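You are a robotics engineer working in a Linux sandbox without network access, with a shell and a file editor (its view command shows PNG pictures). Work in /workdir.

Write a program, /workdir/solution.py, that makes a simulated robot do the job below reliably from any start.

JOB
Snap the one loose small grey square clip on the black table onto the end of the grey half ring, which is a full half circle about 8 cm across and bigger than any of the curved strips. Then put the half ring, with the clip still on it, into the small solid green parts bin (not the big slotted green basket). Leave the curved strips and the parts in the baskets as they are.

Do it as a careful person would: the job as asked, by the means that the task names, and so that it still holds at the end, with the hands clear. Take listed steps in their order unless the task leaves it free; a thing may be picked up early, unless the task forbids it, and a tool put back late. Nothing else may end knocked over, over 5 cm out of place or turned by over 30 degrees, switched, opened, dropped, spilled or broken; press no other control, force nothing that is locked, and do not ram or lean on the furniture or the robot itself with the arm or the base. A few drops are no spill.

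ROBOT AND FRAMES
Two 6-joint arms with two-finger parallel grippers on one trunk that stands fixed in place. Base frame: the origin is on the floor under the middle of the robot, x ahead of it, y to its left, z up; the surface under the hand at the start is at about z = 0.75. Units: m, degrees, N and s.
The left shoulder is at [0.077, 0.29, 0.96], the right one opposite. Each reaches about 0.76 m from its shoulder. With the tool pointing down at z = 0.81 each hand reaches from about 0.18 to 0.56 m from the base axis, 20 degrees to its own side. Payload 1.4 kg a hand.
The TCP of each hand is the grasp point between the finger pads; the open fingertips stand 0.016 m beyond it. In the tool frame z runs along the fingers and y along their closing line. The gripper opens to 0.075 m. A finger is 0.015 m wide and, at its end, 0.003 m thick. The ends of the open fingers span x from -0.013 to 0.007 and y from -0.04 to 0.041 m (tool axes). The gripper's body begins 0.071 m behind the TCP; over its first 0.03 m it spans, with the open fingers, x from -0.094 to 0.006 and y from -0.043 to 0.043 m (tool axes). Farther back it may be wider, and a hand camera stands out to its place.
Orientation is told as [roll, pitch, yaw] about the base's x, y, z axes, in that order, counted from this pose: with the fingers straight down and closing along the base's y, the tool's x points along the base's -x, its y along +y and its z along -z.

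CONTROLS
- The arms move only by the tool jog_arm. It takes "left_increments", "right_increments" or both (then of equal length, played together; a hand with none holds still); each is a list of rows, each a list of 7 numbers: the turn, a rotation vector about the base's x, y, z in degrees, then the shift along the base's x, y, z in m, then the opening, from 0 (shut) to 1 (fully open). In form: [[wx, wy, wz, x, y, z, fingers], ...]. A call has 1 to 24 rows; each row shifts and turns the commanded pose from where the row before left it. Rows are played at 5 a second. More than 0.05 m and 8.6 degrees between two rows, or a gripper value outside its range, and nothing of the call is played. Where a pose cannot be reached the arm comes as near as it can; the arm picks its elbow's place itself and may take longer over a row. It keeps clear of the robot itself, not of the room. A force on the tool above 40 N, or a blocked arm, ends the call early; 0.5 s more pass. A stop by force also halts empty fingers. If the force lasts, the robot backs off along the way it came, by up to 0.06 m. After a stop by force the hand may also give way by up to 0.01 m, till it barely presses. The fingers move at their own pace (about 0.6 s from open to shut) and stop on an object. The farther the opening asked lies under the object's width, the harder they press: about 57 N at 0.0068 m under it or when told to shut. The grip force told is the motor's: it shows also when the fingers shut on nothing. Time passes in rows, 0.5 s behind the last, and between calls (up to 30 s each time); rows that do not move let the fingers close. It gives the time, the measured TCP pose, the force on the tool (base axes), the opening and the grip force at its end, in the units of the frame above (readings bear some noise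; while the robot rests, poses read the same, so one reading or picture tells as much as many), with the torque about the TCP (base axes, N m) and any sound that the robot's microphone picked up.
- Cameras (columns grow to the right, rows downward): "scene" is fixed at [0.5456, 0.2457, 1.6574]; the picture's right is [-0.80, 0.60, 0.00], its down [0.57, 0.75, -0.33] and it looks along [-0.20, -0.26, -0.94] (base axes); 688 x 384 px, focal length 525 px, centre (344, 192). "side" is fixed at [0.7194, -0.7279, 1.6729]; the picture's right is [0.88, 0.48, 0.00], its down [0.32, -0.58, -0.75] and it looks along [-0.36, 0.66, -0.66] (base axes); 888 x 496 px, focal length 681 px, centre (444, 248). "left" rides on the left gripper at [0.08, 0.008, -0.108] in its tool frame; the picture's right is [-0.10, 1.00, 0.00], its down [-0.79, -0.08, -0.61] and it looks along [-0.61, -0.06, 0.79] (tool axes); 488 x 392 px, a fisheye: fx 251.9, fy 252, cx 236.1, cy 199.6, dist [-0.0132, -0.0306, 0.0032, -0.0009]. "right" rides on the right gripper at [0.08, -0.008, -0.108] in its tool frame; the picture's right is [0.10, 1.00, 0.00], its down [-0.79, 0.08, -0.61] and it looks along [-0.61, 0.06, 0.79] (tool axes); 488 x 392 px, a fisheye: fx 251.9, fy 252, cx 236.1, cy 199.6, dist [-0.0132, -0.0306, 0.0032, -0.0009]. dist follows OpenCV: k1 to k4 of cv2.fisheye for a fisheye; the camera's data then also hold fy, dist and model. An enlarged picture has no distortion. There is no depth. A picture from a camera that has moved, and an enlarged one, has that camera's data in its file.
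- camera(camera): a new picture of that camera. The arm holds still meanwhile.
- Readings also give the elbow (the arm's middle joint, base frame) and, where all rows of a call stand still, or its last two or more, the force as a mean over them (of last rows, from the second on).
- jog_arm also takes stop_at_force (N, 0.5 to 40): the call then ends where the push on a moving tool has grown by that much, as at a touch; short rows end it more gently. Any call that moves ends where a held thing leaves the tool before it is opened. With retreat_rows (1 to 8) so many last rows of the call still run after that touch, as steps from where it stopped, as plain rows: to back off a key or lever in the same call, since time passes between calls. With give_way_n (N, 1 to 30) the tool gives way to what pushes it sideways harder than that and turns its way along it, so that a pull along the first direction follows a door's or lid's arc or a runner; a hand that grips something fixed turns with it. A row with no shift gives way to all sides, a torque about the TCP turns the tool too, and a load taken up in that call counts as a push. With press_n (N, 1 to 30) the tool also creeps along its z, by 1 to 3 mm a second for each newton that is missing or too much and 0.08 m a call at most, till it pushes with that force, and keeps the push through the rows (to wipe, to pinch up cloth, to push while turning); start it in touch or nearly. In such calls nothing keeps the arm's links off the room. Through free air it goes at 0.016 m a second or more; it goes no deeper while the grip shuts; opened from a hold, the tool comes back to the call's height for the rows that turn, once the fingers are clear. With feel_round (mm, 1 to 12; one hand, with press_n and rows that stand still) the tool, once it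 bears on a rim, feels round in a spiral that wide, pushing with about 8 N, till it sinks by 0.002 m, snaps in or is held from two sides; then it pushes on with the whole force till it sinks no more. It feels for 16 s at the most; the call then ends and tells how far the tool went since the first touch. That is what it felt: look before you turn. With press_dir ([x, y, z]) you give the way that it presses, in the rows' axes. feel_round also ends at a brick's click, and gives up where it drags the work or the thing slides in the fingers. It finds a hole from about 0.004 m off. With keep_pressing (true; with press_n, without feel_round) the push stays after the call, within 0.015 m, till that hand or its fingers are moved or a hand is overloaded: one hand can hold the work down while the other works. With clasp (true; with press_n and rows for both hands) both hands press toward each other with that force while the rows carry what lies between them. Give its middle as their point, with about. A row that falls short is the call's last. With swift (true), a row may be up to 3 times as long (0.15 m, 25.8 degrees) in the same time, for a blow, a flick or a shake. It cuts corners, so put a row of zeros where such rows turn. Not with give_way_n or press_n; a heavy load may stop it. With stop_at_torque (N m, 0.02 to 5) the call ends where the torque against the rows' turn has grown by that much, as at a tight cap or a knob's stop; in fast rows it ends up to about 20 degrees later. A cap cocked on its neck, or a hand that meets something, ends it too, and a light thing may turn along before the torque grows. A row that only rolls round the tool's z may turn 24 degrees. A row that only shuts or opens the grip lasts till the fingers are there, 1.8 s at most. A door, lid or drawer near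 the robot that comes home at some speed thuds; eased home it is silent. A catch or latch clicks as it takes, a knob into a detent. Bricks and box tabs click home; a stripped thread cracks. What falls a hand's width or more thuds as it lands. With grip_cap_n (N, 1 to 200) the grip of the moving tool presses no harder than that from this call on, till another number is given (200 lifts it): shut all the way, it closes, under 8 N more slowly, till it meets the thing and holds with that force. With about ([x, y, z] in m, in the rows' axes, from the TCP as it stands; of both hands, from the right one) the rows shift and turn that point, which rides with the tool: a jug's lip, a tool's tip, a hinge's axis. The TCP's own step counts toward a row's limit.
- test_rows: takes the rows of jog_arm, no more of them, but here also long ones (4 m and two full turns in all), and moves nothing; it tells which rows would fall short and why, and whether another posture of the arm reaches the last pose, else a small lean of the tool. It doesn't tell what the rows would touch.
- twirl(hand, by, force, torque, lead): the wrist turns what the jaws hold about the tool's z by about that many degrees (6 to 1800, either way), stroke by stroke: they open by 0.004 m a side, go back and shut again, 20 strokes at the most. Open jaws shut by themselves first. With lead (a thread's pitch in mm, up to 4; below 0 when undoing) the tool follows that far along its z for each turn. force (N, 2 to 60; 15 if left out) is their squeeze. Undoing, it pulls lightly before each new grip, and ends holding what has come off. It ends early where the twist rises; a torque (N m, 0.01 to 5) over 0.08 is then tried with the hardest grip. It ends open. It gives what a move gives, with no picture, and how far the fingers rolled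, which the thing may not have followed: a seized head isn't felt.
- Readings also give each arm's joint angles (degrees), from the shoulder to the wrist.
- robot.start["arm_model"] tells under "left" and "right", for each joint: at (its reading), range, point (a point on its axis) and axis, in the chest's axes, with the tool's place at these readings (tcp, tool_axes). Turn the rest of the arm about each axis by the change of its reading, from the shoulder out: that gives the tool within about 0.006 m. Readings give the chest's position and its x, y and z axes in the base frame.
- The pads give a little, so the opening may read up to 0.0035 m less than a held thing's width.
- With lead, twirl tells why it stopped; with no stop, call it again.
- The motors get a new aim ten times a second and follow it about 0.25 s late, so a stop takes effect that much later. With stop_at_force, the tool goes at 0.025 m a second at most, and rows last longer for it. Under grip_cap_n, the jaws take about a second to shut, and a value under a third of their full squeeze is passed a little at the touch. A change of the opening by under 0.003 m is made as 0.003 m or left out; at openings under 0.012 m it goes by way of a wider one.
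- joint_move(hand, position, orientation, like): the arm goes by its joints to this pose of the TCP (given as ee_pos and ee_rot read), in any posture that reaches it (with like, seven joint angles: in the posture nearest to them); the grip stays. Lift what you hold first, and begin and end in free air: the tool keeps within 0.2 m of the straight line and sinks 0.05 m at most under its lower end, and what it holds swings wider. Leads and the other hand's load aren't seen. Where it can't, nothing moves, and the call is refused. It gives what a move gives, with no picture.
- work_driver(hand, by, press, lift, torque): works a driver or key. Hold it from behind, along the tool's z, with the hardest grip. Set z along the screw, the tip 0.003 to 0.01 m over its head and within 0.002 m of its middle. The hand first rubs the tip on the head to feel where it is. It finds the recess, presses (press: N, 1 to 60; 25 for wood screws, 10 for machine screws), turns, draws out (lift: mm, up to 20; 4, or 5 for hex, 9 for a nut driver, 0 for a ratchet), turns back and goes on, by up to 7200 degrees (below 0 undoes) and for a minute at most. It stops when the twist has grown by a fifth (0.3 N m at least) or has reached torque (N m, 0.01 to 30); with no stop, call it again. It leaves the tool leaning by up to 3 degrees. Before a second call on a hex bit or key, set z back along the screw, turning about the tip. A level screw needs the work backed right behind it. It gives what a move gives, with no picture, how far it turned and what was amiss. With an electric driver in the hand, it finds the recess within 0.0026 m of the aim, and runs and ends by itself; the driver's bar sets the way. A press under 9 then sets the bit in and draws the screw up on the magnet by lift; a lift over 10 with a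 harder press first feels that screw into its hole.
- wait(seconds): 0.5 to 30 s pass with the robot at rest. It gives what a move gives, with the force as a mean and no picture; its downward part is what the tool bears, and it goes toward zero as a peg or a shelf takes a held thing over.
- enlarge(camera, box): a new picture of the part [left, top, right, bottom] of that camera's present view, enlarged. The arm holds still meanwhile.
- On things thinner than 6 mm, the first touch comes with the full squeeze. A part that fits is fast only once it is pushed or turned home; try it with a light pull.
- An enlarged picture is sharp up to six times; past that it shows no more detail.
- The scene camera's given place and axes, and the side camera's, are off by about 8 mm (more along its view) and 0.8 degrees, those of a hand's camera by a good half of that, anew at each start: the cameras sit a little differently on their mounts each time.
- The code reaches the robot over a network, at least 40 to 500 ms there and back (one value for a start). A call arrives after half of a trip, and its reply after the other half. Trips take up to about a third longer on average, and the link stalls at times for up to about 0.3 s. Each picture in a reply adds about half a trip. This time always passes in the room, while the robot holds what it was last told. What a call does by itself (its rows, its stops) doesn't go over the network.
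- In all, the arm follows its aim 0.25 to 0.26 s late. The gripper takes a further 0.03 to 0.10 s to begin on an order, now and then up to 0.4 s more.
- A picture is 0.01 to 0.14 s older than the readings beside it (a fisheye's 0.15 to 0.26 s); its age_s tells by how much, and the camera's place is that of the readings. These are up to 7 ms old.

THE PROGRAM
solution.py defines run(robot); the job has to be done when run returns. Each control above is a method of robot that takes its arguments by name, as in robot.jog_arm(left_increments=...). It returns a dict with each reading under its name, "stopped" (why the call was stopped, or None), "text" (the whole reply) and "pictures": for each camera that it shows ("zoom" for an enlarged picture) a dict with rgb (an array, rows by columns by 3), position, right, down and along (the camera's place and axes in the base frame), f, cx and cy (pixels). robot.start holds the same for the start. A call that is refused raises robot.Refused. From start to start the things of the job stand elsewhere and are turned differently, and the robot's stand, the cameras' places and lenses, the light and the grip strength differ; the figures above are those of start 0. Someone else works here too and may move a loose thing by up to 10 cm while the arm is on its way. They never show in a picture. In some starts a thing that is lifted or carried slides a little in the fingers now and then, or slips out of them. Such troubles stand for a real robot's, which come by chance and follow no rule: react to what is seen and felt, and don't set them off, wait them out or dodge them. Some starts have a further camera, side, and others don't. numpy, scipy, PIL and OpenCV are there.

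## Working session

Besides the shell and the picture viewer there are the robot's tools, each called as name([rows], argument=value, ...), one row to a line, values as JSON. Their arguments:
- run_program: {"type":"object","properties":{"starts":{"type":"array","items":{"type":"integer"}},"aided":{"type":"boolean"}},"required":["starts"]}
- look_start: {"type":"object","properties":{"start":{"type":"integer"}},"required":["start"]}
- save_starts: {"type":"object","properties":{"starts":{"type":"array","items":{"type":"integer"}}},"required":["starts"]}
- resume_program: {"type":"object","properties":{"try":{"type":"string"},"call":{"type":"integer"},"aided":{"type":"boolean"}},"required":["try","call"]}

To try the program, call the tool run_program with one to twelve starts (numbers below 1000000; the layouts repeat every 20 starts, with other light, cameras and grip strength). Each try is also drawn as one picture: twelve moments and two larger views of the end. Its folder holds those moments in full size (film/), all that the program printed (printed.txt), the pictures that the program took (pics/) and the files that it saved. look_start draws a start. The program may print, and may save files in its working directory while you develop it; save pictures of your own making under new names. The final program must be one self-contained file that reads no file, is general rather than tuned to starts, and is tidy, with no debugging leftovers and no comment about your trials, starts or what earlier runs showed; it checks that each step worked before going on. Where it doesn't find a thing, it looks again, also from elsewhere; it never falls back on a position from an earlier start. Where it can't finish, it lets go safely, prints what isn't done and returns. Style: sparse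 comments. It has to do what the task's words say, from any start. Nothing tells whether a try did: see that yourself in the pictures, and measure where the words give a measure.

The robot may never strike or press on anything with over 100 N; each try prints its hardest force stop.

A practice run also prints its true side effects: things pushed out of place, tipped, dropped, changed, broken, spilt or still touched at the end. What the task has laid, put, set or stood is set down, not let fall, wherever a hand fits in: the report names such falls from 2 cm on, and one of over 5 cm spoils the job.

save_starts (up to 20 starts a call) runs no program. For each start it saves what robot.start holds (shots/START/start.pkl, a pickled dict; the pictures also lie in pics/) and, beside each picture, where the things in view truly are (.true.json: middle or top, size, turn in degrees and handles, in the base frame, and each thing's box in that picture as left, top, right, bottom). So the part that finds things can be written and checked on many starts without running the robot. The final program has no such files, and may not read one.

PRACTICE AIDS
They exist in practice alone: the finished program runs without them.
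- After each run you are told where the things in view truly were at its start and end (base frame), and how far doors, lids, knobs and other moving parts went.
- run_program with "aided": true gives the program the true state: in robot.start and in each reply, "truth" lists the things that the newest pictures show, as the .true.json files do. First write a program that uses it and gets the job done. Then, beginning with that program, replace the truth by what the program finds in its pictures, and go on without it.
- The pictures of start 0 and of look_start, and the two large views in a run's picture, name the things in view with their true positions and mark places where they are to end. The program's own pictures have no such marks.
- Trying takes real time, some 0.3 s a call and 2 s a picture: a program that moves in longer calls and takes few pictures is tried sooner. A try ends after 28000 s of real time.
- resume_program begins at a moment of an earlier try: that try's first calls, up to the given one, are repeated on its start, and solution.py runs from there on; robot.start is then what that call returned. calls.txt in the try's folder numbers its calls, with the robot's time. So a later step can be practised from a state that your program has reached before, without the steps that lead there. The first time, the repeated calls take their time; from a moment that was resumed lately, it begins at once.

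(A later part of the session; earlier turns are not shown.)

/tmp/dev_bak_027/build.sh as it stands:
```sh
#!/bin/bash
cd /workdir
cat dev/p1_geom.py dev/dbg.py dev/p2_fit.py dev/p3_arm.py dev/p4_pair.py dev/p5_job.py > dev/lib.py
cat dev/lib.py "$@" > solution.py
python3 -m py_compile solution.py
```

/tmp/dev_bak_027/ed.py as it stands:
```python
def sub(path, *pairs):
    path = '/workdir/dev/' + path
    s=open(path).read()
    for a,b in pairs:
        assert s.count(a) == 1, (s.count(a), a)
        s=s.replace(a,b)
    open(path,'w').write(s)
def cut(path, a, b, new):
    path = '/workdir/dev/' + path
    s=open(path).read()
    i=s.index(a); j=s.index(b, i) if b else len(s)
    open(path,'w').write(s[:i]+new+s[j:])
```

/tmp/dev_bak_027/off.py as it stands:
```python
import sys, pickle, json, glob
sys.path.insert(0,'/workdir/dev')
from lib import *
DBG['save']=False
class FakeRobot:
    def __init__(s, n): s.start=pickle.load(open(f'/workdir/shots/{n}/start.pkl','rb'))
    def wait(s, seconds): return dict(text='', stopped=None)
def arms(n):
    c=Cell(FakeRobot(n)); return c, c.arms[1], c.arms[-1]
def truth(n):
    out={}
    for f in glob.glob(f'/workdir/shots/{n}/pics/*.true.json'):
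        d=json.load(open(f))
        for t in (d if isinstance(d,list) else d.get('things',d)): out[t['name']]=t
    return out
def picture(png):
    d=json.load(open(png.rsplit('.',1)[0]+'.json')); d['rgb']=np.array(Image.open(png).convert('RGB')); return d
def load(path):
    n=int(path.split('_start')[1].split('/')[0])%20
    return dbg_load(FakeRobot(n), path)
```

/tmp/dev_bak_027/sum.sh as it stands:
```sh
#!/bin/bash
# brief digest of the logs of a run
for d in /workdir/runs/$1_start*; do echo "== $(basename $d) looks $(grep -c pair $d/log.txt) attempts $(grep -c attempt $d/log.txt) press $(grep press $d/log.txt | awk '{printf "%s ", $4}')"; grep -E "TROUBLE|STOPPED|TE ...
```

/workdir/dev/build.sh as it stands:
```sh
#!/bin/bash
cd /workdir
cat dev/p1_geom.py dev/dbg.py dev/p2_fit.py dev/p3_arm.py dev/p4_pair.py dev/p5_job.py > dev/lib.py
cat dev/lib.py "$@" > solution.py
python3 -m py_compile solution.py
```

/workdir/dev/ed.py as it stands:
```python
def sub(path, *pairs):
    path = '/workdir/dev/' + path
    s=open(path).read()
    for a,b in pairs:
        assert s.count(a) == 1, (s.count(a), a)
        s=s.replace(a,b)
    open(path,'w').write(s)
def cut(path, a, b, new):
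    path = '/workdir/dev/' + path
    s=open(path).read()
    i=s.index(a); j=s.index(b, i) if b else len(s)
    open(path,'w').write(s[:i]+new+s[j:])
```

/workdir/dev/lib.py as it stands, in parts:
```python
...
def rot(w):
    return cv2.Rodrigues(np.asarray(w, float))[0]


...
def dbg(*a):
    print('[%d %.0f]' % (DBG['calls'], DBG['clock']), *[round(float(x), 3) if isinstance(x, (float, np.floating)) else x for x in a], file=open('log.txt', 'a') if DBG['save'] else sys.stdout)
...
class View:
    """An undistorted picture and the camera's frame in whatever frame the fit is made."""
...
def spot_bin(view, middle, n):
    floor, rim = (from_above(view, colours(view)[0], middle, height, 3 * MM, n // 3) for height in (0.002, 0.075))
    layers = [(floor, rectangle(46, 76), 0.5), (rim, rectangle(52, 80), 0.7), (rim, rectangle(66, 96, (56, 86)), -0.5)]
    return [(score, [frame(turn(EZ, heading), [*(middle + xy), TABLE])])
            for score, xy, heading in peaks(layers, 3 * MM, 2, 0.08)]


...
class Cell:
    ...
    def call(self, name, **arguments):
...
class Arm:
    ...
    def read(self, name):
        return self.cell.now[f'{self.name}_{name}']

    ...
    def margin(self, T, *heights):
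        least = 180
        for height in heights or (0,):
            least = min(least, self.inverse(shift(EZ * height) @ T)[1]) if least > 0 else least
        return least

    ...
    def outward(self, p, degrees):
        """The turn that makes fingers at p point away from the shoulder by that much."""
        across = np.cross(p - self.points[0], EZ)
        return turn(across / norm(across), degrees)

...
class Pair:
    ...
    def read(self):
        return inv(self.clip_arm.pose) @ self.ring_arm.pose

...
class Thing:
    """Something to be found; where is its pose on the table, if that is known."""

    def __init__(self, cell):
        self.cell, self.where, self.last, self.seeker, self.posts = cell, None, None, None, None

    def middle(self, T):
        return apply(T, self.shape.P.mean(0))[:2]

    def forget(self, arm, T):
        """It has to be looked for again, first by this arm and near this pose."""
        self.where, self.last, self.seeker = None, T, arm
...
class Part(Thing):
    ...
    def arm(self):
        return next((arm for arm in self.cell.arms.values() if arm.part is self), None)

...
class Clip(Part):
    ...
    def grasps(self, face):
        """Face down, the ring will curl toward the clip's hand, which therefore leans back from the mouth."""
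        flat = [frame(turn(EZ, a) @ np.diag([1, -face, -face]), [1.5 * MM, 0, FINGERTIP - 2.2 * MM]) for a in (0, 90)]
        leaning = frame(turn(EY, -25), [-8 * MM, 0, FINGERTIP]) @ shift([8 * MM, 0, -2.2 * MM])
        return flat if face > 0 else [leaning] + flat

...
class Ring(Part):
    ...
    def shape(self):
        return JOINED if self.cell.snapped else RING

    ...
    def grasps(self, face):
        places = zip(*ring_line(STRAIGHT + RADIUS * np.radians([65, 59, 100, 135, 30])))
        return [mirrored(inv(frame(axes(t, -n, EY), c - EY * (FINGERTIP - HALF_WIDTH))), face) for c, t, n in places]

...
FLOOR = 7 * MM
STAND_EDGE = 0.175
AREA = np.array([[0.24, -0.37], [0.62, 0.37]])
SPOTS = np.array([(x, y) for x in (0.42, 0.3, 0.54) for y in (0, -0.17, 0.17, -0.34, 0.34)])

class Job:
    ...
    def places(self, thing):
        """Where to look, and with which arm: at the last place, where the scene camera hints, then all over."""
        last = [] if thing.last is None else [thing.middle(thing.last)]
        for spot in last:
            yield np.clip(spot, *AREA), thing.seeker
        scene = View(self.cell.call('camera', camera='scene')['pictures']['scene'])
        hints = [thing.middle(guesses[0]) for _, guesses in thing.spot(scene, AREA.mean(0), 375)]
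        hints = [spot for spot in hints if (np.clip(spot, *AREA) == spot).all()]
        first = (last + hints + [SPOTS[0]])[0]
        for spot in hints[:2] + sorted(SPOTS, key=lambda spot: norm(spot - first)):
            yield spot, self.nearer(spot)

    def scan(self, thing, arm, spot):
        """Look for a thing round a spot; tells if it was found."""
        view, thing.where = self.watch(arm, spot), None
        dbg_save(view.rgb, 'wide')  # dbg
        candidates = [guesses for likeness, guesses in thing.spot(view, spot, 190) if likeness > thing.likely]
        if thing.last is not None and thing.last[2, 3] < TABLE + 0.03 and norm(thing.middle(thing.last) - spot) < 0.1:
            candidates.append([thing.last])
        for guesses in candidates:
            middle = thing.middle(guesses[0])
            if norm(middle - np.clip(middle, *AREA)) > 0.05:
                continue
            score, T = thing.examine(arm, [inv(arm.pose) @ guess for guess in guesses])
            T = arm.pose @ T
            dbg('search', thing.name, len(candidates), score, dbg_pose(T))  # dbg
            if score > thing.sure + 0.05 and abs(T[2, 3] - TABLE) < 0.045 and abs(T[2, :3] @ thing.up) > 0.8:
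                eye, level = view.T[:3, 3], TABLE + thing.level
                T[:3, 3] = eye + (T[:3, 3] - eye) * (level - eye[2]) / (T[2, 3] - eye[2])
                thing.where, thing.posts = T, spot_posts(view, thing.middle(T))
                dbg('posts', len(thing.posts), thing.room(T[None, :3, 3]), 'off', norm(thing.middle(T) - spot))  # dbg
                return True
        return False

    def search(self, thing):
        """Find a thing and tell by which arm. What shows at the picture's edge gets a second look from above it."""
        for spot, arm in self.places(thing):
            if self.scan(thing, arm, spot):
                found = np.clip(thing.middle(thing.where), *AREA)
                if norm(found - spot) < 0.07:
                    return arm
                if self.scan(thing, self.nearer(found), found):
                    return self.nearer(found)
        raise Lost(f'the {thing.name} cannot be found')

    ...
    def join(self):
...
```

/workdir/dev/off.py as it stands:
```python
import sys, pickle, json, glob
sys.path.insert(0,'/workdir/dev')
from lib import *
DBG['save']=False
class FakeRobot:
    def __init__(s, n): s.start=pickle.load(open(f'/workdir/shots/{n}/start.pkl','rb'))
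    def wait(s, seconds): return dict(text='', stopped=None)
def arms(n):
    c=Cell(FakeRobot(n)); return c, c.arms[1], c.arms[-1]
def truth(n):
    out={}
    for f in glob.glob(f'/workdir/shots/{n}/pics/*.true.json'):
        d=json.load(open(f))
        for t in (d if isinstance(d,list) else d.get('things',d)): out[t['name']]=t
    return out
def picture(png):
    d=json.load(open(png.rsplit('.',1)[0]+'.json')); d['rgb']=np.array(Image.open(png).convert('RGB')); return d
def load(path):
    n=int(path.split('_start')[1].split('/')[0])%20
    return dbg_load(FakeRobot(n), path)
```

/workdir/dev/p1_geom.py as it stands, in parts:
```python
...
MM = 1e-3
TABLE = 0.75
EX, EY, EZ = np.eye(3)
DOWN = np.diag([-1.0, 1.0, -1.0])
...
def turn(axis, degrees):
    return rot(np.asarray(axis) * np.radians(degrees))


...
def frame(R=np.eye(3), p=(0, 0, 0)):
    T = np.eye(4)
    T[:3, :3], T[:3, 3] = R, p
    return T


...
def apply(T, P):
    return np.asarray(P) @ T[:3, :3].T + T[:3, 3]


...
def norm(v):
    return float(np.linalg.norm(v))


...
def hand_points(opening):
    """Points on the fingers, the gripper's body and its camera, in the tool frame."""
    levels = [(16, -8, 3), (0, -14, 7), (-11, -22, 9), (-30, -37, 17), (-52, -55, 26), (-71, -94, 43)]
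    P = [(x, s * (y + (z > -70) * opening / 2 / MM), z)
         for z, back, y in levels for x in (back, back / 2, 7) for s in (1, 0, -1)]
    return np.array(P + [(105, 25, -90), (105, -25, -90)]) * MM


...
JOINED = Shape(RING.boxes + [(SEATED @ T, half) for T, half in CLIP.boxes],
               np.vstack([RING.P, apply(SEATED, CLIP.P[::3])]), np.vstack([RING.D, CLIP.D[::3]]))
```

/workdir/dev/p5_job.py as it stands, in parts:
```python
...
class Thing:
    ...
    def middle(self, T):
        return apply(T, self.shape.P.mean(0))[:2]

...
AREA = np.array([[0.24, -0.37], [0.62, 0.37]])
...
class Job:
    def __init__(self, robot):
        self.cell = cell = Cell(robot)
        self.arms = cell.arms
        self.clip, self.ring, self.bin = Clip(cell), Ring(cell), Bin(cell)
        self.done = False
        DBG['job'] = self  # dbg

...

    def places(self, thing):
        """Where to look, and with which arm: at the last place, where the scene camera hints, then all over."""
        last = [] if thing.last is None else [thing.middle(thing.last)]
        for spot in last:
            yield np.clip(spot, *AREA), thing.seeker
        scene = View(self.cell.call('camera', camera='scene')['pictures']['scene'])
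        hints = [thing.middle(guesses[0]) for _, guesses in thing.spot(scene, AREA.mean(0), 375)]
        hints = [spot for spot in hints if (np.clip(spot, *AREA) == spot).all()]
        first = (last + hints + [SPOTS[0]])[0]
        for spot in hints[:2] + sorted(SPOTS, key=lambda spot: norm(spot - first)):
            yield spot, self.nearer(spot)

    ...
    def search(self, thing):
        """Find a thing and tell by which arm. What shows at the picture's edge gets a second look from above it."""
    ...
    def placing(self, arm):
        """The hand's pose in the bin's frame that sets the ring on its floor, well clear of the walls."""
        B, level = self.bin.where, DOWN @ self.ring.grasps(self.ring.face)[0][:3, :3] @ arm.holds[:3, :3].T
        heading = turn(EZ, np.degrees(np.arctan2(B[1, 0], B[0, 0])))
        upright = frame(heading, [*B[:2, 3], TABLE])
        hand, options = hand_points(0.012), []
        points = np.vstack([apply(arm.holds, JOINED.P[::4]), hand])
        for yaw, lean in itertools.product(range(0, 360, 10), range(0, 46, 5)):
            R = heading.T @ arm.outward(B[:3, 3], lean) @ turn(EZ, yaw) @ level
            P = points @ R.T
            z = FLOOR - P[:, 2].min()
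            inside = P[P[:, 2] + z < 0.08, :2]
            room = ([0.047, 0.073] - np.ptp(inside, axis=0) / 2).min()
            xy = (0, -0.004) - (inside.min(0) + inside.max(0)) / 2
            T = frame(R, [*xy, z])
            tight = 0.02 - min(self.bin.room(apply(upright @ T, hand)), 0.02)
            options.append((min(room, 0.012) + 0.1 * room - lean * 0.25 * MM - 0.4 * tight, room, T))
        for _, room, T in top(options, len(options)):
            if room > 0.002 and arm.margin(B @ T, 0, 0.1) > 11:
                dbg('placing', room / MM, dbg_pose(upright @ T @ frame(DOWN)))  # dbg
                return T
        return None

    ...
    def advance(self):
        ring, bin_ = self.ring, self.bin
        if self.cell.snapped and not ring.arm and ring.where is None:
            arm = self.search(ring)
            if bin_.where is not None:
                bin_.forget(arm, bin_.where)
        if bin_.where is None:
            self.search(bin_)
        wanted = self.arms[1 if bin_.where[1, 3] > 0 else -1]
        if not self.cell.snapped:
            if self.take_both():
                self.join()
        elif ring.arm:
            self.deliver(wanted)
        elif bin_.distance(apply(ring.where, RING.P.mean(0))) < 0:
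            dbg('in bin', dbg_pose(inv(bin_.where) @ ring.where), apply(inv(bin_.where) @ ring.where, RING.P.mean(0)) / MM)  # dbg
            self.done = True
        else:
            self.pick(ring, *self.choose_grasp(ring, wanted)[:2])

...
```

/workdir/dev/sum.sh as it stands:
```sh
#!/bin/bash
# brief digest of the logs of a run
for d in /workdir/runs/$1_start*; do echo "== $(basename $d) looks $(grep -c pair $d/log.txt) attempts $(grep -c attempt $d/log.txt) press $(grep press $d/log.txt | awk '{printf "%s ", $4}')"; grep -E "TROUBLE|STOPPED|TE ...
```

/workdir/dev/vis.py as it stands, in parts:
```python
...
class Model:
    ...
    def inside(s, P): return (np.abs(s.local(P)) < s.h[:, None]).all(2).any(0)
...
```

```bash
cd /workdir; dev/sum.sh 053; for s in 43 39 41 45 46 44 59; do echo "-- $s"; sed -n '/placing/,$p' runs/053_start$s/log.txt | grep -v "posts\|clip on\|held\|CLEAR" | cut -c1-130; done
```

```text
== 053_start38 looks 9 attempts 1 press 16 
[117 148] TROUBLE the bin is no longer where it was
== 053_start39 looks 11 attempts 1 press 16 
== 053_start40 looks 11 attempts 1 press 16 
== 053_start41 looks 12 attempts 2 press 16 
== 053_start42 looks 11 attempts 1 press 16 
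== 053_start43 looks 10 attempts 1 press 16 
[129 215] TROUBLE the bin is no longer where it was
== 053_start44 looks 10 attempts 1 press 16 
== 053_start45 looks 8 attempts 1 press 16 
== 053_start46 looks 12 attempts 1 press 16 
== 053_start47 looks 13 attempts 1 press 16 
== 053_start53 looks 10 attempts 1 press 16 
== 053_start59 looks 14 attempts 1 press 16 
-- 43
[121 198] placing 16.814 [527.79 137.62 780.38] mm [  1.05 -10.99  88.41] deg
[126 208] sight bin 0.461 [-4.15 -5.86 -3.39] mm [-4.06  4.14 -0.16] deg
[129 215] sight bin 0.294 [-2.33 -1.09 -0.06] mm [-2.93 -1.2  -0.22] deg
[129 215] TROUBLE the bin is no longer where it was
[136 226] search bin 3 0.615 [516.79 141.71 753.68] mm [ -0.94  -2.96 -14.11] deg
[137 226] placing 15.843 [526.42 137.1  780.98] mm [  6.04 -13.97  83.29] deg
[141 236] sight bin 0.508 [-5.26  0.07  5.08] mm [-0.11  3.86  0.71] deg
[144 242] sight bin 0.408 [ 1.9   0.21 -2.99] mm [ 2.35 -2.73 -0.59] deg
[144 242] over [-3.38  2.05 -0.11] [ 2.25  3.19 90.49]
[148 247] sight bin 0.461 [ 1.86 -0.25  0.2 ] mm [ 0.38 -0.56 -0.14] deg
[148 247] over [-0.22  0.24 -0.05] [ 1.75  2.84 88.93]
[153 253] sight bin 0.531 [-3.64 -2.63 -3.23] mm [-1.01  4.04  1.04] deg
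[153 253] over [ 4.1  -0.54  0.28] [-0.52  2.74 42.33]
[156 257] sight bin 0.548 [-0.02  3.86  3.78] mm [ 0.41 -3.39 -0.66] deg
[156 257] over [-3.54 -0.04  0.09] [ 3.69 -2.91 34.73]
[161 267] out [ 0.89  2.25 92.03]
[165 272] search ring 3 0.613 [494.65 178.96 762.63] mm [-85.28  19.43 -18.78] deg
[169 278] search bin 3 0.648 [517.49 142.44 753.76] mm [ -0.62  -3.13 -13.91] deg
[169 278] in bin [-29.    30.68   5.24] mm [-86.6   11.46  -5.24] deg [-9.38  1.11  2.2 ]
-- 39
[124 152] placing 12.354 [485.06 255.65 777.75] mm [-2.37 -4.95 58.59] deg
[130 161] sight bin 0.817 [ 3.72 -0.58  0.33] mm [ 0.9  -2.03  0.41] deg
[135 167] sight bin 0.735 [0.89 0.47 0.53] mm [-0.07  0.15  0.22] deg
[135 167] over [0.45 0.1  0.22] [-3.97  1.93 87.71]
[139 170] sight bin 0.745 [ 2.94  1.98 -1.78] mm [-1.14  2.1  -0.26] deg
[139 170] over [ 2.06  1.03 -0.42] [-6.86 -2.21 40.68]
[142 173] sight bin 0.741 [ 1.1  -0.29  0.13] mm [-0.19 -0.19 -0.23] deg
[142 173] over [-0.09 -0.14 -0.38] [-3.48  0.4  39.42]
[147 180] out [-6.34 -4.32 84.95]
[151 184] search ring 3 0.718 [481.39 302.54 763.08] mm [-76.24  41.94 -40.72] deg
[155 188] search bin 3 0.692 [477.5  271.27 754.25] mm [  4.62   2.08 -84.93] deg
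[155 188] in bin [-31.53   8.63   0.9 ] mm [-86.28 -23.3   25.3 ] deg [ 2.93 -0.31 -0.19]
-- 41
[113 190] placing 12.865 [505.91 302.95 776.78] mm [ 0.9  -1.8  92.62] deg
[119 203] sight bin 0.771 [ 3.34 -3.26 -3.62] mm [ 1.79 -0.    0.48] deg
[122 209] sight bin 0.712 [-0.03  0.38 -1.32] mm [ 0.09  0.24 -0.01] deg
[122 209] over [ 0.1  -0.11 -0.44] [-0.09  2.51 88.59]
[127 216] sight bin 0.719 [-1.12  1.24  4.22] mm [-3.47  0.05 -1.18] deg
[127 216] over [-3.28  1.28 -0.93] [ 1.46 -4.   34.82]
[131 220] sight bin 0.735 [ 0.05 -0.16 -0.88] mm [-0.33 -0.4  -0.35] deg
[131 220] over [ 0.28  0.38 -0.18] [ 0.02 -1.9  42.16]
[136 231] out [ 2.51  2.21 85.59]
[140 236] search ring 3 0.763 [475.75 341.22 761.23] mm [-85.76  20.91 -20.04] deg
[144 242] search bin 3 0.916 [487.21 309.72 752.05] mm [  0.05   0.11 114.56] deg
[144 242] in bin [33.06 -4.6   3.52] mm [ -35.27  102.16 -105.84] deg [-2.3  -0.59  1.99]
-- 45
[123 185] placing 11.606 [582.13 212.84 776.06] mm [   2.43   -4.4  -115.58] deg
[128 193] sight bin 0.769 [-1.74 -2.9   2.12] mm [-0.78 -0.11 -0.57] deg
[130 198] sight bin 0.689 [-0.99 -0.79 -0.49] mm [-0.04 -0.08  0.22] deg
[130 198] over [ 0.17  0.23 -0.07] [ 5.96  5.53 89.1 ]
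[135 204] sight bin 0.814 [-1.59 -2.3   2.17] mm [-0.5   0.19 -0.25] deg
[135 204] over [-0.24 -0.11  0.03] [ 4.38  2.62 35.23]
[140 213] out [ 3.29 -2.14 80.84]
[145 219] search ring 3 0.664 [593.11 163.07 769.08] mm [-54.47 -90.63 100.28] deg
[148 224] search bin 3 0.637 [584.92 197.99 755.32] mm [  1.08  -5.34 -93.75] deg
[148 224] in bin [36.3  18.25  0.57] mm [ -33.37  100.8  -106.26] deg [ 1.02 22.35 -2.12]
-- 46
[134 190] placing 12.168 [490.19 263.35 777.09] mm [  2.48  -3.2  101.52] deg
[141 203] sight bin 0.617 [-0.26  0.9  -2.78] mm [-0.41 -0.82 -0.17] deg
[144 208] sight bin 0.607 [0.14 0.12 0.12] mm [-0.01  0.01 -0.1 ] deg
[144 208] over [-0.19  0.07 -0.41] [-1.06  3.85 86.21]
[147 211] sight bin 0.604 [-0.21 -1.36  0.51] mm [-0.14  0.09 -0.16] deg
[147 211] over [ 0.3   0.03 -0.17] [-0.81  2.88 39.4 ]
[152 221] out [-3.31 -3.52 83.99]
[156 225] search ring 3 0.692 [456.   294.99 762.29] mm [-85.05  12.89 -11.07] deg
[159 229] search bin 3 0.791 [475.23 269.27 751.3 ] mm [  2.48  -0.78 -60.69] deg
[159 229] in bin [-31.01  -1.7    3.28] mm [-84.12 -32.35  38.15] deg [ 4.54 -2.01  1.03]
-- 44
[125 137] placing 15.602 [554.93 204.99 777.43] mm [-2.59 -4.45 47.53] deg
[130 145] sight bin 0.66 [-0.86  2.51  2.68] mm [-0.56  0.19  0.35] deg
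[135 150] sight bin 0.644 [0.68 2.18 0.3 ] mm [ 0.28 -1.83 -0.17] deg
[135 150] over [ 2.33 -0.44 -0.51] [ 1.16 -6.05 92.49]
[138 152] sight bin 0.662 [-0.05 -1.88 -2.78] mm [-0.06  1.22 -0.28] deg
[138 152] over [-1.24  0.04  0.04] [-1.68 -1.28 92.06]
[141 154] sight bin 0.513 [ 0.86 -1.22  3.11] mm [-0.31 -0.31  0.33] deg
[141 154] over [0.03 0.08 0.05] [-0.54 -0.57 34.99]
[146 162] out [-0.03 -3.16 97.03]
[150 165] search ring 3 0.646 [558.13 254.59 765.47] mm [-73.18  49.71 -50.42] deg
[153 168] search bin 3 0.72 [549.16 213.17 751.98] mm [ -1.74  -1.21 131.65] deg
[153 168] in bin [ 21.47 -39.15   2.84] mm [ -20.75 -114.88  123.3 ] deg [ 5.25 -7.58 -0.14]
-- 59
[132 155] placing 13.142 [482.69 259.71 777.12] mm [-1.97 -6.49 31.01] deg
[137 163] sight bin 0.585 [ 3.24 -1.91  2.17] mm [-1.51 -0.2   0.72] deg
[140 168] sight bin 0.614 [-2.43  0.61 -2.54] mm [1.37 1.24 0.09] deg
[140 168] over [ 0.36  1.78 -0.18] [-5.68  5.04 89.91]
[143 170] sight bin 0.561 [ 2.91 -1.38  1.35] mm [0.   1.97 0.05] deg
[143 170] over [ 1.99  1.28 -0.41] [-7.27  3.04 37.34]
[147 174] sight bin 0.531 [-0.02  2.48 -1.23] mm [ 1.01 -1.63  0.06] deg
[147 174] over [-2.12  0.15  0.33] [-1.91  0.96 40.86]
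[152 182] out [-8.49  0.63 85.32]
[157 185] search ring 3 0.686 [502.25 304.4  764.01] mm [-65.28  64.29 -63.45] deg
[161 190] search bin 3 0.651 [480.45 267.97 751.97] mm [  4.98  -0.   -85.71] deg
[161 190] in bin [-35.04  28.62  -0.04] mm [-88.99   0.17   2.49] deg [-9.51  3.81 -1.23]
```

```bash
cd /workdir/dev; cat > t31.py <<'E'
from off import *
for s in (39,41,45,46,59,42):
    run=f'053_start{s}'
    c=int([l for l in open(f'/workdir/runs/{run}/log.txt') if 'placing' in l][0][1:].split()[0])
    st=max(n for n in (int(f.split('state')[1][:-4]) for f in glob.glob(f'/workdir/runs/{run}/state*.pkl')) if n<=c)
    job,_=load(f'{run}/state{st}.pkl'); self=job; arm=job.ring.arm
    B, level = self.bin.where, DOWN @ self.ring.grasps(self.ring.face)[0][:3, :3] @ arm.holds[:3, :3].T
    heading = turn(EZ, np.degrees(np.arctan2(B[1, 0], B[0, 0])))
    upright = frame(heading, [*B[:2, 3], TABLE])
    hand = hand_points(0.012); points = np.vstack([apply(arm.holds, JOINED.P[::4]), hand]); out={}
    for yaw, lean in itertools.product(range(0, 360, 10), range(0, 21, 5)):
        R = heading.T @ arm.outward(B[:3, 3], lean) @ turn(EZ, yaw) @ level
        P = points @ R.T; z = FLOOR - P[:, 2].min(); inside = P[P[:, 2] + z < 0.08, :2]
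        room = ([0.047, 0.073] - np.ptp(inside, axis=0) / 2).min()
        xy = (0, -0.004) - (inside.min(0) + inside.max(0)) / 2
        T = frame(R, [*xy, z])
        if room>0.011 and arm.margin(B@T,0,0.1)>11: out.setdefault(lean,[]).append('%d:%.0f'%(yaw,room/MM))
    print(s,arm.name,out)
E
python3 t31.py; grep -n "placing" ../runs/053*/log.txt | cut -c1-120
```

```text
39 left {10: ['10:14', '20:15', '30:13', '40:12', '50:12', '60:13', '70:13'], 15: ['10:15', '20:15', '30:13', '40:12', '50:12', '60:13', '70:13'], 20: ['10:15', '20:15', '30:14', '40:12', '50:12', '60:13', '70:13'], 5: ['40:12']}
41 left {10: ['20:13', '30:15', '40:16', '50:14', '60:13', '70:13', '270:12'], 15: ['20:14', '30:16', '40:16', '50:15', '60:14', '70:14', '80:14'], 20: ['20:15', '30:17', '40:17', '50:15', '60:15', '70:15', '80:14', '280:12'], 5: ['40:15', '50:14', '60:13', '270:12']}
45 left {10: ['0:14', '10:15', '20:14', '30:13', '40:13', '50:14', '60:13', '240:12'], 15: ['0:14', '10:16', '20:14', '30:13', '40:13', '50:14', '60:13', '350:12'], 20: ['0:14', '10:16', '20:14', '30:13', '40:13', '50:15', '60:13'], 5: ['240:11']}
46 left {15: ['20:12', '30:16', '40:19', '50:16', '60:15', '70:14', '80:15', '290:11', '300:11'], 5: ['30:14', '40:16', '50:15', '60:13', '70:12', '80:13', '90:13', '100:12', '280:12'], 10: ['30:15', '40:17', '50:15', '60:14', '70:13', '80:14', '280:12', '290:11', '300:11'], 20: ['30:17', '40:19', '50:17', '60:16', '70:16', '80:15'], 0: ['90:11', '100:12', '270:11', '280:12', '290:11']}
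59 left {15: ['0:12', '10:15', '20:15', '30:14', '40:13', '50:13', '60:14', '70:13'], 10: ['10:14', '20:15', '30:13', '40:12', '50:12', '60:13', '70:13'], 20: ['20:16', '30:14', '40:13', '50:13', '60:14', '70:13'], 5: ['40:12', '50:12']}
42 left {10: ['0:13', '10:12', '20:12', '30:13', '40:14', '50:12', '60:11'], 15: ['0:13', '10:12', '20:12', '30:13', '40:14', '50:12', '60:11', '350:14'], 20: ['0:13', '10:12', '20:11', '30:12', '40:14', '50:12', '60:11', '70:11', '350:14']}
../runs/053_start38/log.txt:49:[112 140] placing 13.684 [531.35 202.08 778.11] mm [-3.58 -4.73 47.83] deg
../runs/053_start38/log.txt:58:[125 158] placing 13.38 [478.8  271.35 778.11] mm [-2.85 -5.16 47.89] deg
../runs/053_start39/log.txt:53:[124 152] placing 12.354 [485.06 255.65 777.75] mm [-2.37 -4.95 58.59] deg
../runs/053_start40/log.txt:56:[127 134] placing 10.99 [516.04 182.33 778.64] mm [ -0.43  -1.03 -92.34] deg
../runs/053_start41/log.txt:53:[113 190] placing 12.865 [505.91 302.95 776.78] mm [ 0.9  -1.8  92.62] deg
../runs/053_start42/log.txt:59:[141 148] placing 13.729 [563.75 227.63 783.05] mm [ -5.68 -10.17  45.93] deg
../runs/053_start43/log.txt:57:[121 198] placing 16.814 [527.79 137.62 780.38] mm [  1.05 -10.99  88.41] deg
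../runs/053_start43/log.txt:66:[137 226] placing 15.843 [526.42 137.1  780.98] mm [  6.04 -13.97  83.29] deg
../runs/053_start44/log.txt:54:[125 137] placing 15.602 [554.93 204.99 777.43] mm [-2.59 -4.45 47.53] deg
../runs/053_start45/log.txt:54:[123 185] placing 11.606 [582.13 212.84 776.06] mm [   2.43   -4.4  -115.58] deg
../runs/053_start46/log.txt:57:[134 190] placing 12.168 [490.19 263.35 777.09] mm [  2.48  -3.2  101.52] deg
../runs/053_start47/log.txt:59:[132 157] placing 12.849 [535.46 206.23 782.5 ] mm [ -4.6  -10.52  31.34] deg
../runs/053_start53/log.txt:57:[134 146] placing 14.221 [492.61 227.94 780.02] mm [-4.87 -4.95 93.08] deg
../runs/053_start59/log.txt:58:[132 155] placing 13.142 [482.69 259.71 777.12] mm [-1.97 -6.49 31.01] deg
```

```bash
cd /workdir; ls runs/053_start46/film; tail -22 runs/053_start46/calls.txt | tr '\n' ';'; ls runs/053_start46 | grep "c14[0-9]"; ls runs/053_start46/pics | tail -8
```

```text
00_0s.png
01_12s.png
02_25s.png
03_44s.png
04_64s.png
05_81s.png
06_103s.png
07_123s.png
08_147s.png
09_176s.png
10_210s.png
11_239s.png
141 204.2 s enlarge;142 207.1 s jog_arm;143 208.1 s jog_arm;144 208.4 s enlarge;145 210.2 s jog_arm;146 211.2 s jog_arm;147 211.5 s enlarge;148 212.2 s enlarge;149 214.3 s jog_arm;150 215.4 s jog_arm;151 217.9 s jog_arm;152 220.6 s jog_arm;153 224.3 s jog_arm;154 225.3 s jog_arm;155 225.6 s enlarge;156 226.5 s enlarge;157 229.3 s jog_arm;158 229.7 s enlarge;159 230.3 s enlarge;160 234.1 s jog_arm;161 235.2 s jog_arm;162 238.4 s jog_arm;f051_c140_ring.jpg
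f052_c141_other.jpg
f053_c141_other.jpg
f054_c141_other.jpg
f055_c141_other.jpg
f056_c141_other.jpg
f057_c141_other.jpg
f058_c141_other.jpg
f059_c141_other.jpg
f060_c144_other.jpg
f061_c147_other.jpg
f062_c148_ring.jpg
183_zoom.json
183_zoom.png
184_zoom.json
184_zoom.png
186_zoom.json
186_zoom.png
187_zoom.json
187_zoom.png
```

View /workdir/runs/053_start38/film.png

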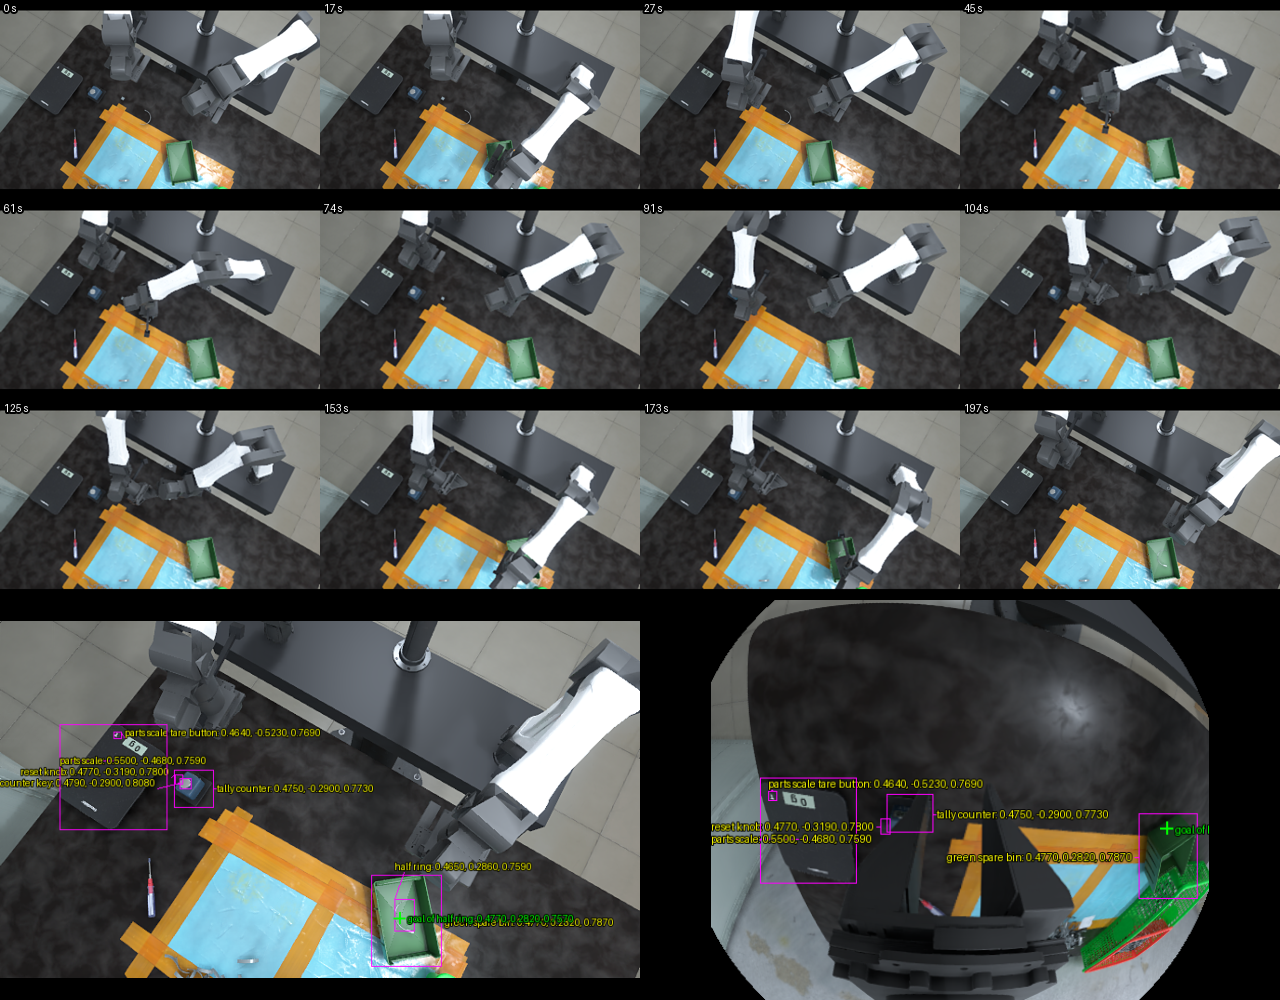

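```bash
cd /workdir/dev; cat > t32.py <<'E'
from off import *
import re,time
for d in sorted(glob.glob('/workdir/runs/053_*'))+sorted(glob.glob('/workdir/runs/040_*')):
    pic=picture(sorted(glob.glob(d+'/pics/*_scene.png'))[0])
    log=open(d+'/log.txt').read().split('\n')
    l=[l for l in log if 'search bin' in l and float(l.split()[5])>0.48][0]
    xy=np.array([float(x) for x in re.findall(r'-?\d+\.?\d*',l.split('bin')[1])][2:4])*MM
    t0=int(re.findall(r'\d+',[l for l in log if 'search ring' in l][0])[1]); t1=int(re.findall(r'\d+',[l for l in log if 'meeting' in l][0])[1])
    out=[]
    for f in sorted(glob.glob(d+'/film/*s.png')):
        t=int(f.split('_')[-1][:-5])
        if t0-3<=t<=t1+12:
            pic['rgb']=np.array(Image.open(f).convert('RGB').resize(pic['rgb'].shape[1::-1])); tt=time.time()
            s,(T,)=spot_bin(View(pic),xy,240)[0]
            out.append('%.2f/%2.0f'%(s,norm(T[:2,3]-xy)/MM))
    print(d[-11:],' '.join(out),'%.2fs'%(time.time()-tt))
E
python3 t32.py
```

```text
053_start38 0.87/94 0.88/94 0.93/94 0.93/94 0.89/94 0.21s
053_start39 1.00/ 7 1.00/ 7 1.00/ 7 1.00/ 7 1.01/ 7 0.21s
053_start40 1.14/24 1.14/24 1.14/24 1.14/24 0.21s
053_start41 1.13/30 1.12/30 1.13/30 1.13/30 0.22s
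053_start42 1.14/21 1.14/21 1.14/21 1.14/21 1.14/21 0.22s
053_start43 1.10/31 1.10/31 1.10/31 1.10/31 1.10/31 0.22s
053_start44 1.14/38 1.14/38 1.14/38 1.14/38 1.14/38 0.22s
053_start45 1.14/37 1.14/37 1.14/37 1.14/37 1.14/37 1.14/37 0.22s
053_start46 1.06/39 1.08/39 1.08/39 1.08/39 1.08/39 0.23s
053_start47 1.09/ 9 1.10/ 9 1.10/ 9 1.09/ 9 1.10/ 9 0.24s
053_start53 1.07/12 1.07/15 1.07/12 1.07/12 1.07/12 0.22s
053_start59 1.13/47 1.13/47 1.13/47 1.13/47 1.13/47 0.23s
040_start21 1.14/45 1.14/45 1.14/45 1.14/45 0.23s
040_start28 0.84/22 0.85/22 0.84/22 0.85/22 0.86/22 0.23s
040_start29 1.13/25 1.13/25 1.13/25 1.13/25 0.22s
040_start30 1.14/28 1.13/26 1.14/26 1.14/28 1.14/26 1.14/26 0.22s
040_start32 1.12/17 1.13/17 1.13/17 1.13/17 0.22s
040_start33 1.07/ 9 1.08/ 9 1.08/ 9 1.08/ 9 1.08/ 9 0.22s
040_start34 1.15/17 1.17/111 1.17/111 1.17/111 1.17/111 0.22s
040_start35 1.05/ 9 1.05/ 9 1.04/ 9 1.04/ 9 1.04/ 9 0.22s
040_start36 1.07/11 1.07/11 1.07/11 1.07/11 0.23s
040_start37 1.14/16 1.14/16 1.14/16 1.14/16 1.14/16 0.23s
```

```bash
cd /workdir/dev; python3 - <<'E'
from ed import *
sub('p5_job.py', ('''        scene = View(self.cell.call('camera', camera='scene')['pictures']['scene'])
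        hints = [thing.middle(guesses[0]) for _, guesses in thing.spot(scene, AREA.mean(0), 375)]
        hints = [spot for spot in hints if (np.clip(spot, *AREA) == spot).all()]
''','''        hints = self.hints(thing)
'''), ('''    def places(self, thing):
''','''    def hints(self, thing):
        """Spots where the scene camera shows something like it, the likeliest first."""
        scene = View(self.cell.call('camera', camera='scene')['pictures']['scene'])
        spots = [thing.middle(guesses[0]) for _, guesses in thing.spot(scene, AREA.mean(0), 375)]
        return [spot for spot in spots if (np.clip(spot, *AREA) == spot).all()]

    def bin_moved(self):
        """Tells if the scene camera shows the bin elsewhere than the time before."""
        before, self.bin_hint = self.bin_hint, self.hints(self.bin)[:1]
        dbg('bin hint', before, self.bin_hint)  # dbg
        return any(norm(a - b) > 0.02 for a, b in zip(before, self.bin_hint))

    def places(self, thing):
'''), ('''        self.done = False
''','''        self.bin_hint, self.done = [], False
'''), ('''        if bin_.where is None:
            self.search(bin_)
''','''        if not self.cell.snapped and self.bin_moved():
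            bin_.where = bin_.last = None
        if bin_.where is None:
            self.search(bin_)
'''), ('min(room, 0.012) + 0.1 * room', 'min(room, 0.014) + 0.1 * room'))
E
./build.sh; grep -h "search bin" ../runs/0[345]*/log.txt | awk '{gsub(/\[/,""); if ($6>0.5) print $7,$8}' | sort -n | sed -n '1,3p;$p'; for i in $(seq 0 19); do python3 - $i <<'E'
import sys,json,glob
d=json.load(open(glob.glob(f'/workdir/shots/{sys.argv[1]}/pics/*scene.true.json')[0]))
d=d if isinstance(d,list) else d.get('things',d)
print(sys.argv[1],[(t['name'][:5],t.get('middle')[:2]) for t in d if t['name'] in('green spare bin','half ring','grey clip')])
E
done
```

```text
439.9 141.74
444.73 140.37
468.17 277.83
631.59 173.65Traceback (most recent call last):
  File "<stdin>", line 4, in <module>
TypeError: 'NoneType' object is not subscriptable
Traceback (most recent call last):
  File "<stdin>", line 4, in <module>
TypeError: 'NoneType' object is not subscriptable
Traceback (most recent call last):
  File "<stdin>", line 4, in <module>
TypeError: 'NoneType' object is not subscriptable
Traceback (most recent call last):
  File "<stdin>", line 4, in <module>
TypeError: 'NoneType' object is not subscriptable
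Traceback (most recent call last):
  File "<stdin>", line 4, in <module>
TypeError: 'NoneType' object is not subscriptable
Traceback (most recent call last):
  File "<stdin>", line 4, in <module>
TypeError: 'NoneType' object is not subscriptable
Traceback (most recent call last):
  File "<stdin>", line 4, in <module>
TypeError: 'NoneType' object is not subscriptable
Traceback (most recent call last):
  File "<stdin>", line 4, in <module>
TypeError: 'NoneType' object is not subscriptable
Traceback (most recent call last):
  File "<stdin>", line 4, in <module>
TypeError: 'NoneType' object is not subscriptable
Traceback (most recent call last):
  File "<stdin>", line 4, in <module>
TypeError: 'NoneType' object is not subscriptable
Traceback (most recent call last):
  File "<stdin>", line 4, in <module>
TypeError: 'NoneType' object is not subscriptable
Traceback (most recent call last):
  File "<stdin>", line 4, in <module>
TypeError: 'NoneType' object is not subscriptable
Traceback (most recent call last):
  File "<stdin>", line 4, in <module>
TypeError: 'NoneType' object is not subscriptable
Traceback (most recent call last):
  File "<stdin>", line 4, in <module>
TypeError: 'NoneType' object is not subscriptable
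Traceback (most recent call last):
  File "<stdin>", line 4, in <module>
TypeError: 'NoneType' object is not subscriptable
Traceback (most recent call last):
  File "<stdin>", line 4, in <module>
TypeError: 'NoneType' object is not subscriptable
Traceback (most recent call last):
  File "<stdin>", line 4, in <module>
TypeError: 'NoneType' object is not subscriptable
Traceback (most recent call last):
  File "<stdin>", line 4, in <module>
TypeError: 'NoneType' object is not subscriptable
Traceback (most recent call last):
  File "<stdin>", line 4, in <module>
TypeError: 'NoneType' object is not subscriptable
Traceback (most recent call last):
  File "<stdin>", line 4, in <module>
TypeError: 'NoneType' object is not subscriptable
```

```bash
cd /workdir/dev; python3 - <<'E'
from ed import *
sub('p5_job.py', ('''AREA = np.array([[0.24, -0.37], [0.62, 0.37]])
''',''), ('''    """Something to be found; where is its pose on the table, if that is known."""

''','''    """Something to be found within an area; where is its pose on the table, if that is known."""

    area = np.array([[0.24, -0.37], [0.62, 0.37]])

'''), ('''    up = EZ

    def fit''','''    up, area = EZ, np.array([[0.24, -0.42], [0.68, 0.42]])

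    def fit'''),
('thing.spot(scene, AREA.mean(0), 375)', 'thing.spot(scene, thing.area.mean(0), 420)'),
('(np.clip(spot, *AREA) == spot).all()', '(np.clip(spot, *thing.area) == spot).all()'),
('yield np.clip(spot, *AREA), thing.seeker', 'yield np.clip(spot, *thing.area), thing.seeker'),
('np.clip(middle, *AREA)', 'np.clip(middle, *thing.area)'),
('np.clip(thing.middle(thing.where), *AREA)', 'np.clip(thing.middle(thing.where), *thing.area)'))
E
./build.sh; grep -n AREA lib.py; cat > t33.py <<'E'
from off import *
import re,time
# how often the right hint comes first, old and new extent
res={}
for d in sorted(glob.glob('/workdir/runs/053_*'))+sorted(glob.glob('/workdir/runs/040_*'))+sorted(glob.glob('/workdir/runs/035_*')):
    log=open(d+'/log.txt').read().split('\n'); scenes=sorted(glob.glob(d+'/pics/*_scene.png')); scenes=scenes[1:] if os.path.basename(scenes[0]).startswith('000') else scenes
    for cls,f in zip((Bin,Clip,Ring),scenes):
        th=cls(type('C',(),dict(snapped=False)))
        l=[l for l in log if 'search '+th.name in l and float(l.split()[5])>0.6][0]
        n=[float(x) for x in re.findall(r'-?\d+\.?\d*',l.split(th.name)[1])]
        xy=th.middle(frame(rot(np.radians(n[5:8])),np.array(n[2:5])*MM)); v=View(picture(f))
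        for mid,N in ((np.array([0.43,0]),375),(th.area.mean(0),420)):
            sp=[th.middle(g[0]) for _,g in th.spot(v,mid,N)]; sp=[s for s in sp if (np.clip(s,*th.area)==s).all()]
            res.setdefault((th.name,N),[]).append(next((str(i) for i,s in enumerate(sp) if norm(s-xy)<0.06),'-'))
for k,v in res.items(): print(k,''.join(v))
E
python3 t33.py
```

```text
('bin', 375) 00000000000000000000000000000000
('bin', 420) 00000000000000000000000000000000
('clip', 375) 0000000-0000000-0000000000000000
('clip', 420) 0000000-0000000-0000000000000000
('ring', 375) 00000-00-00010--000000010-010000
('ring', 420) 00000-00-00010--000000010-010000
```

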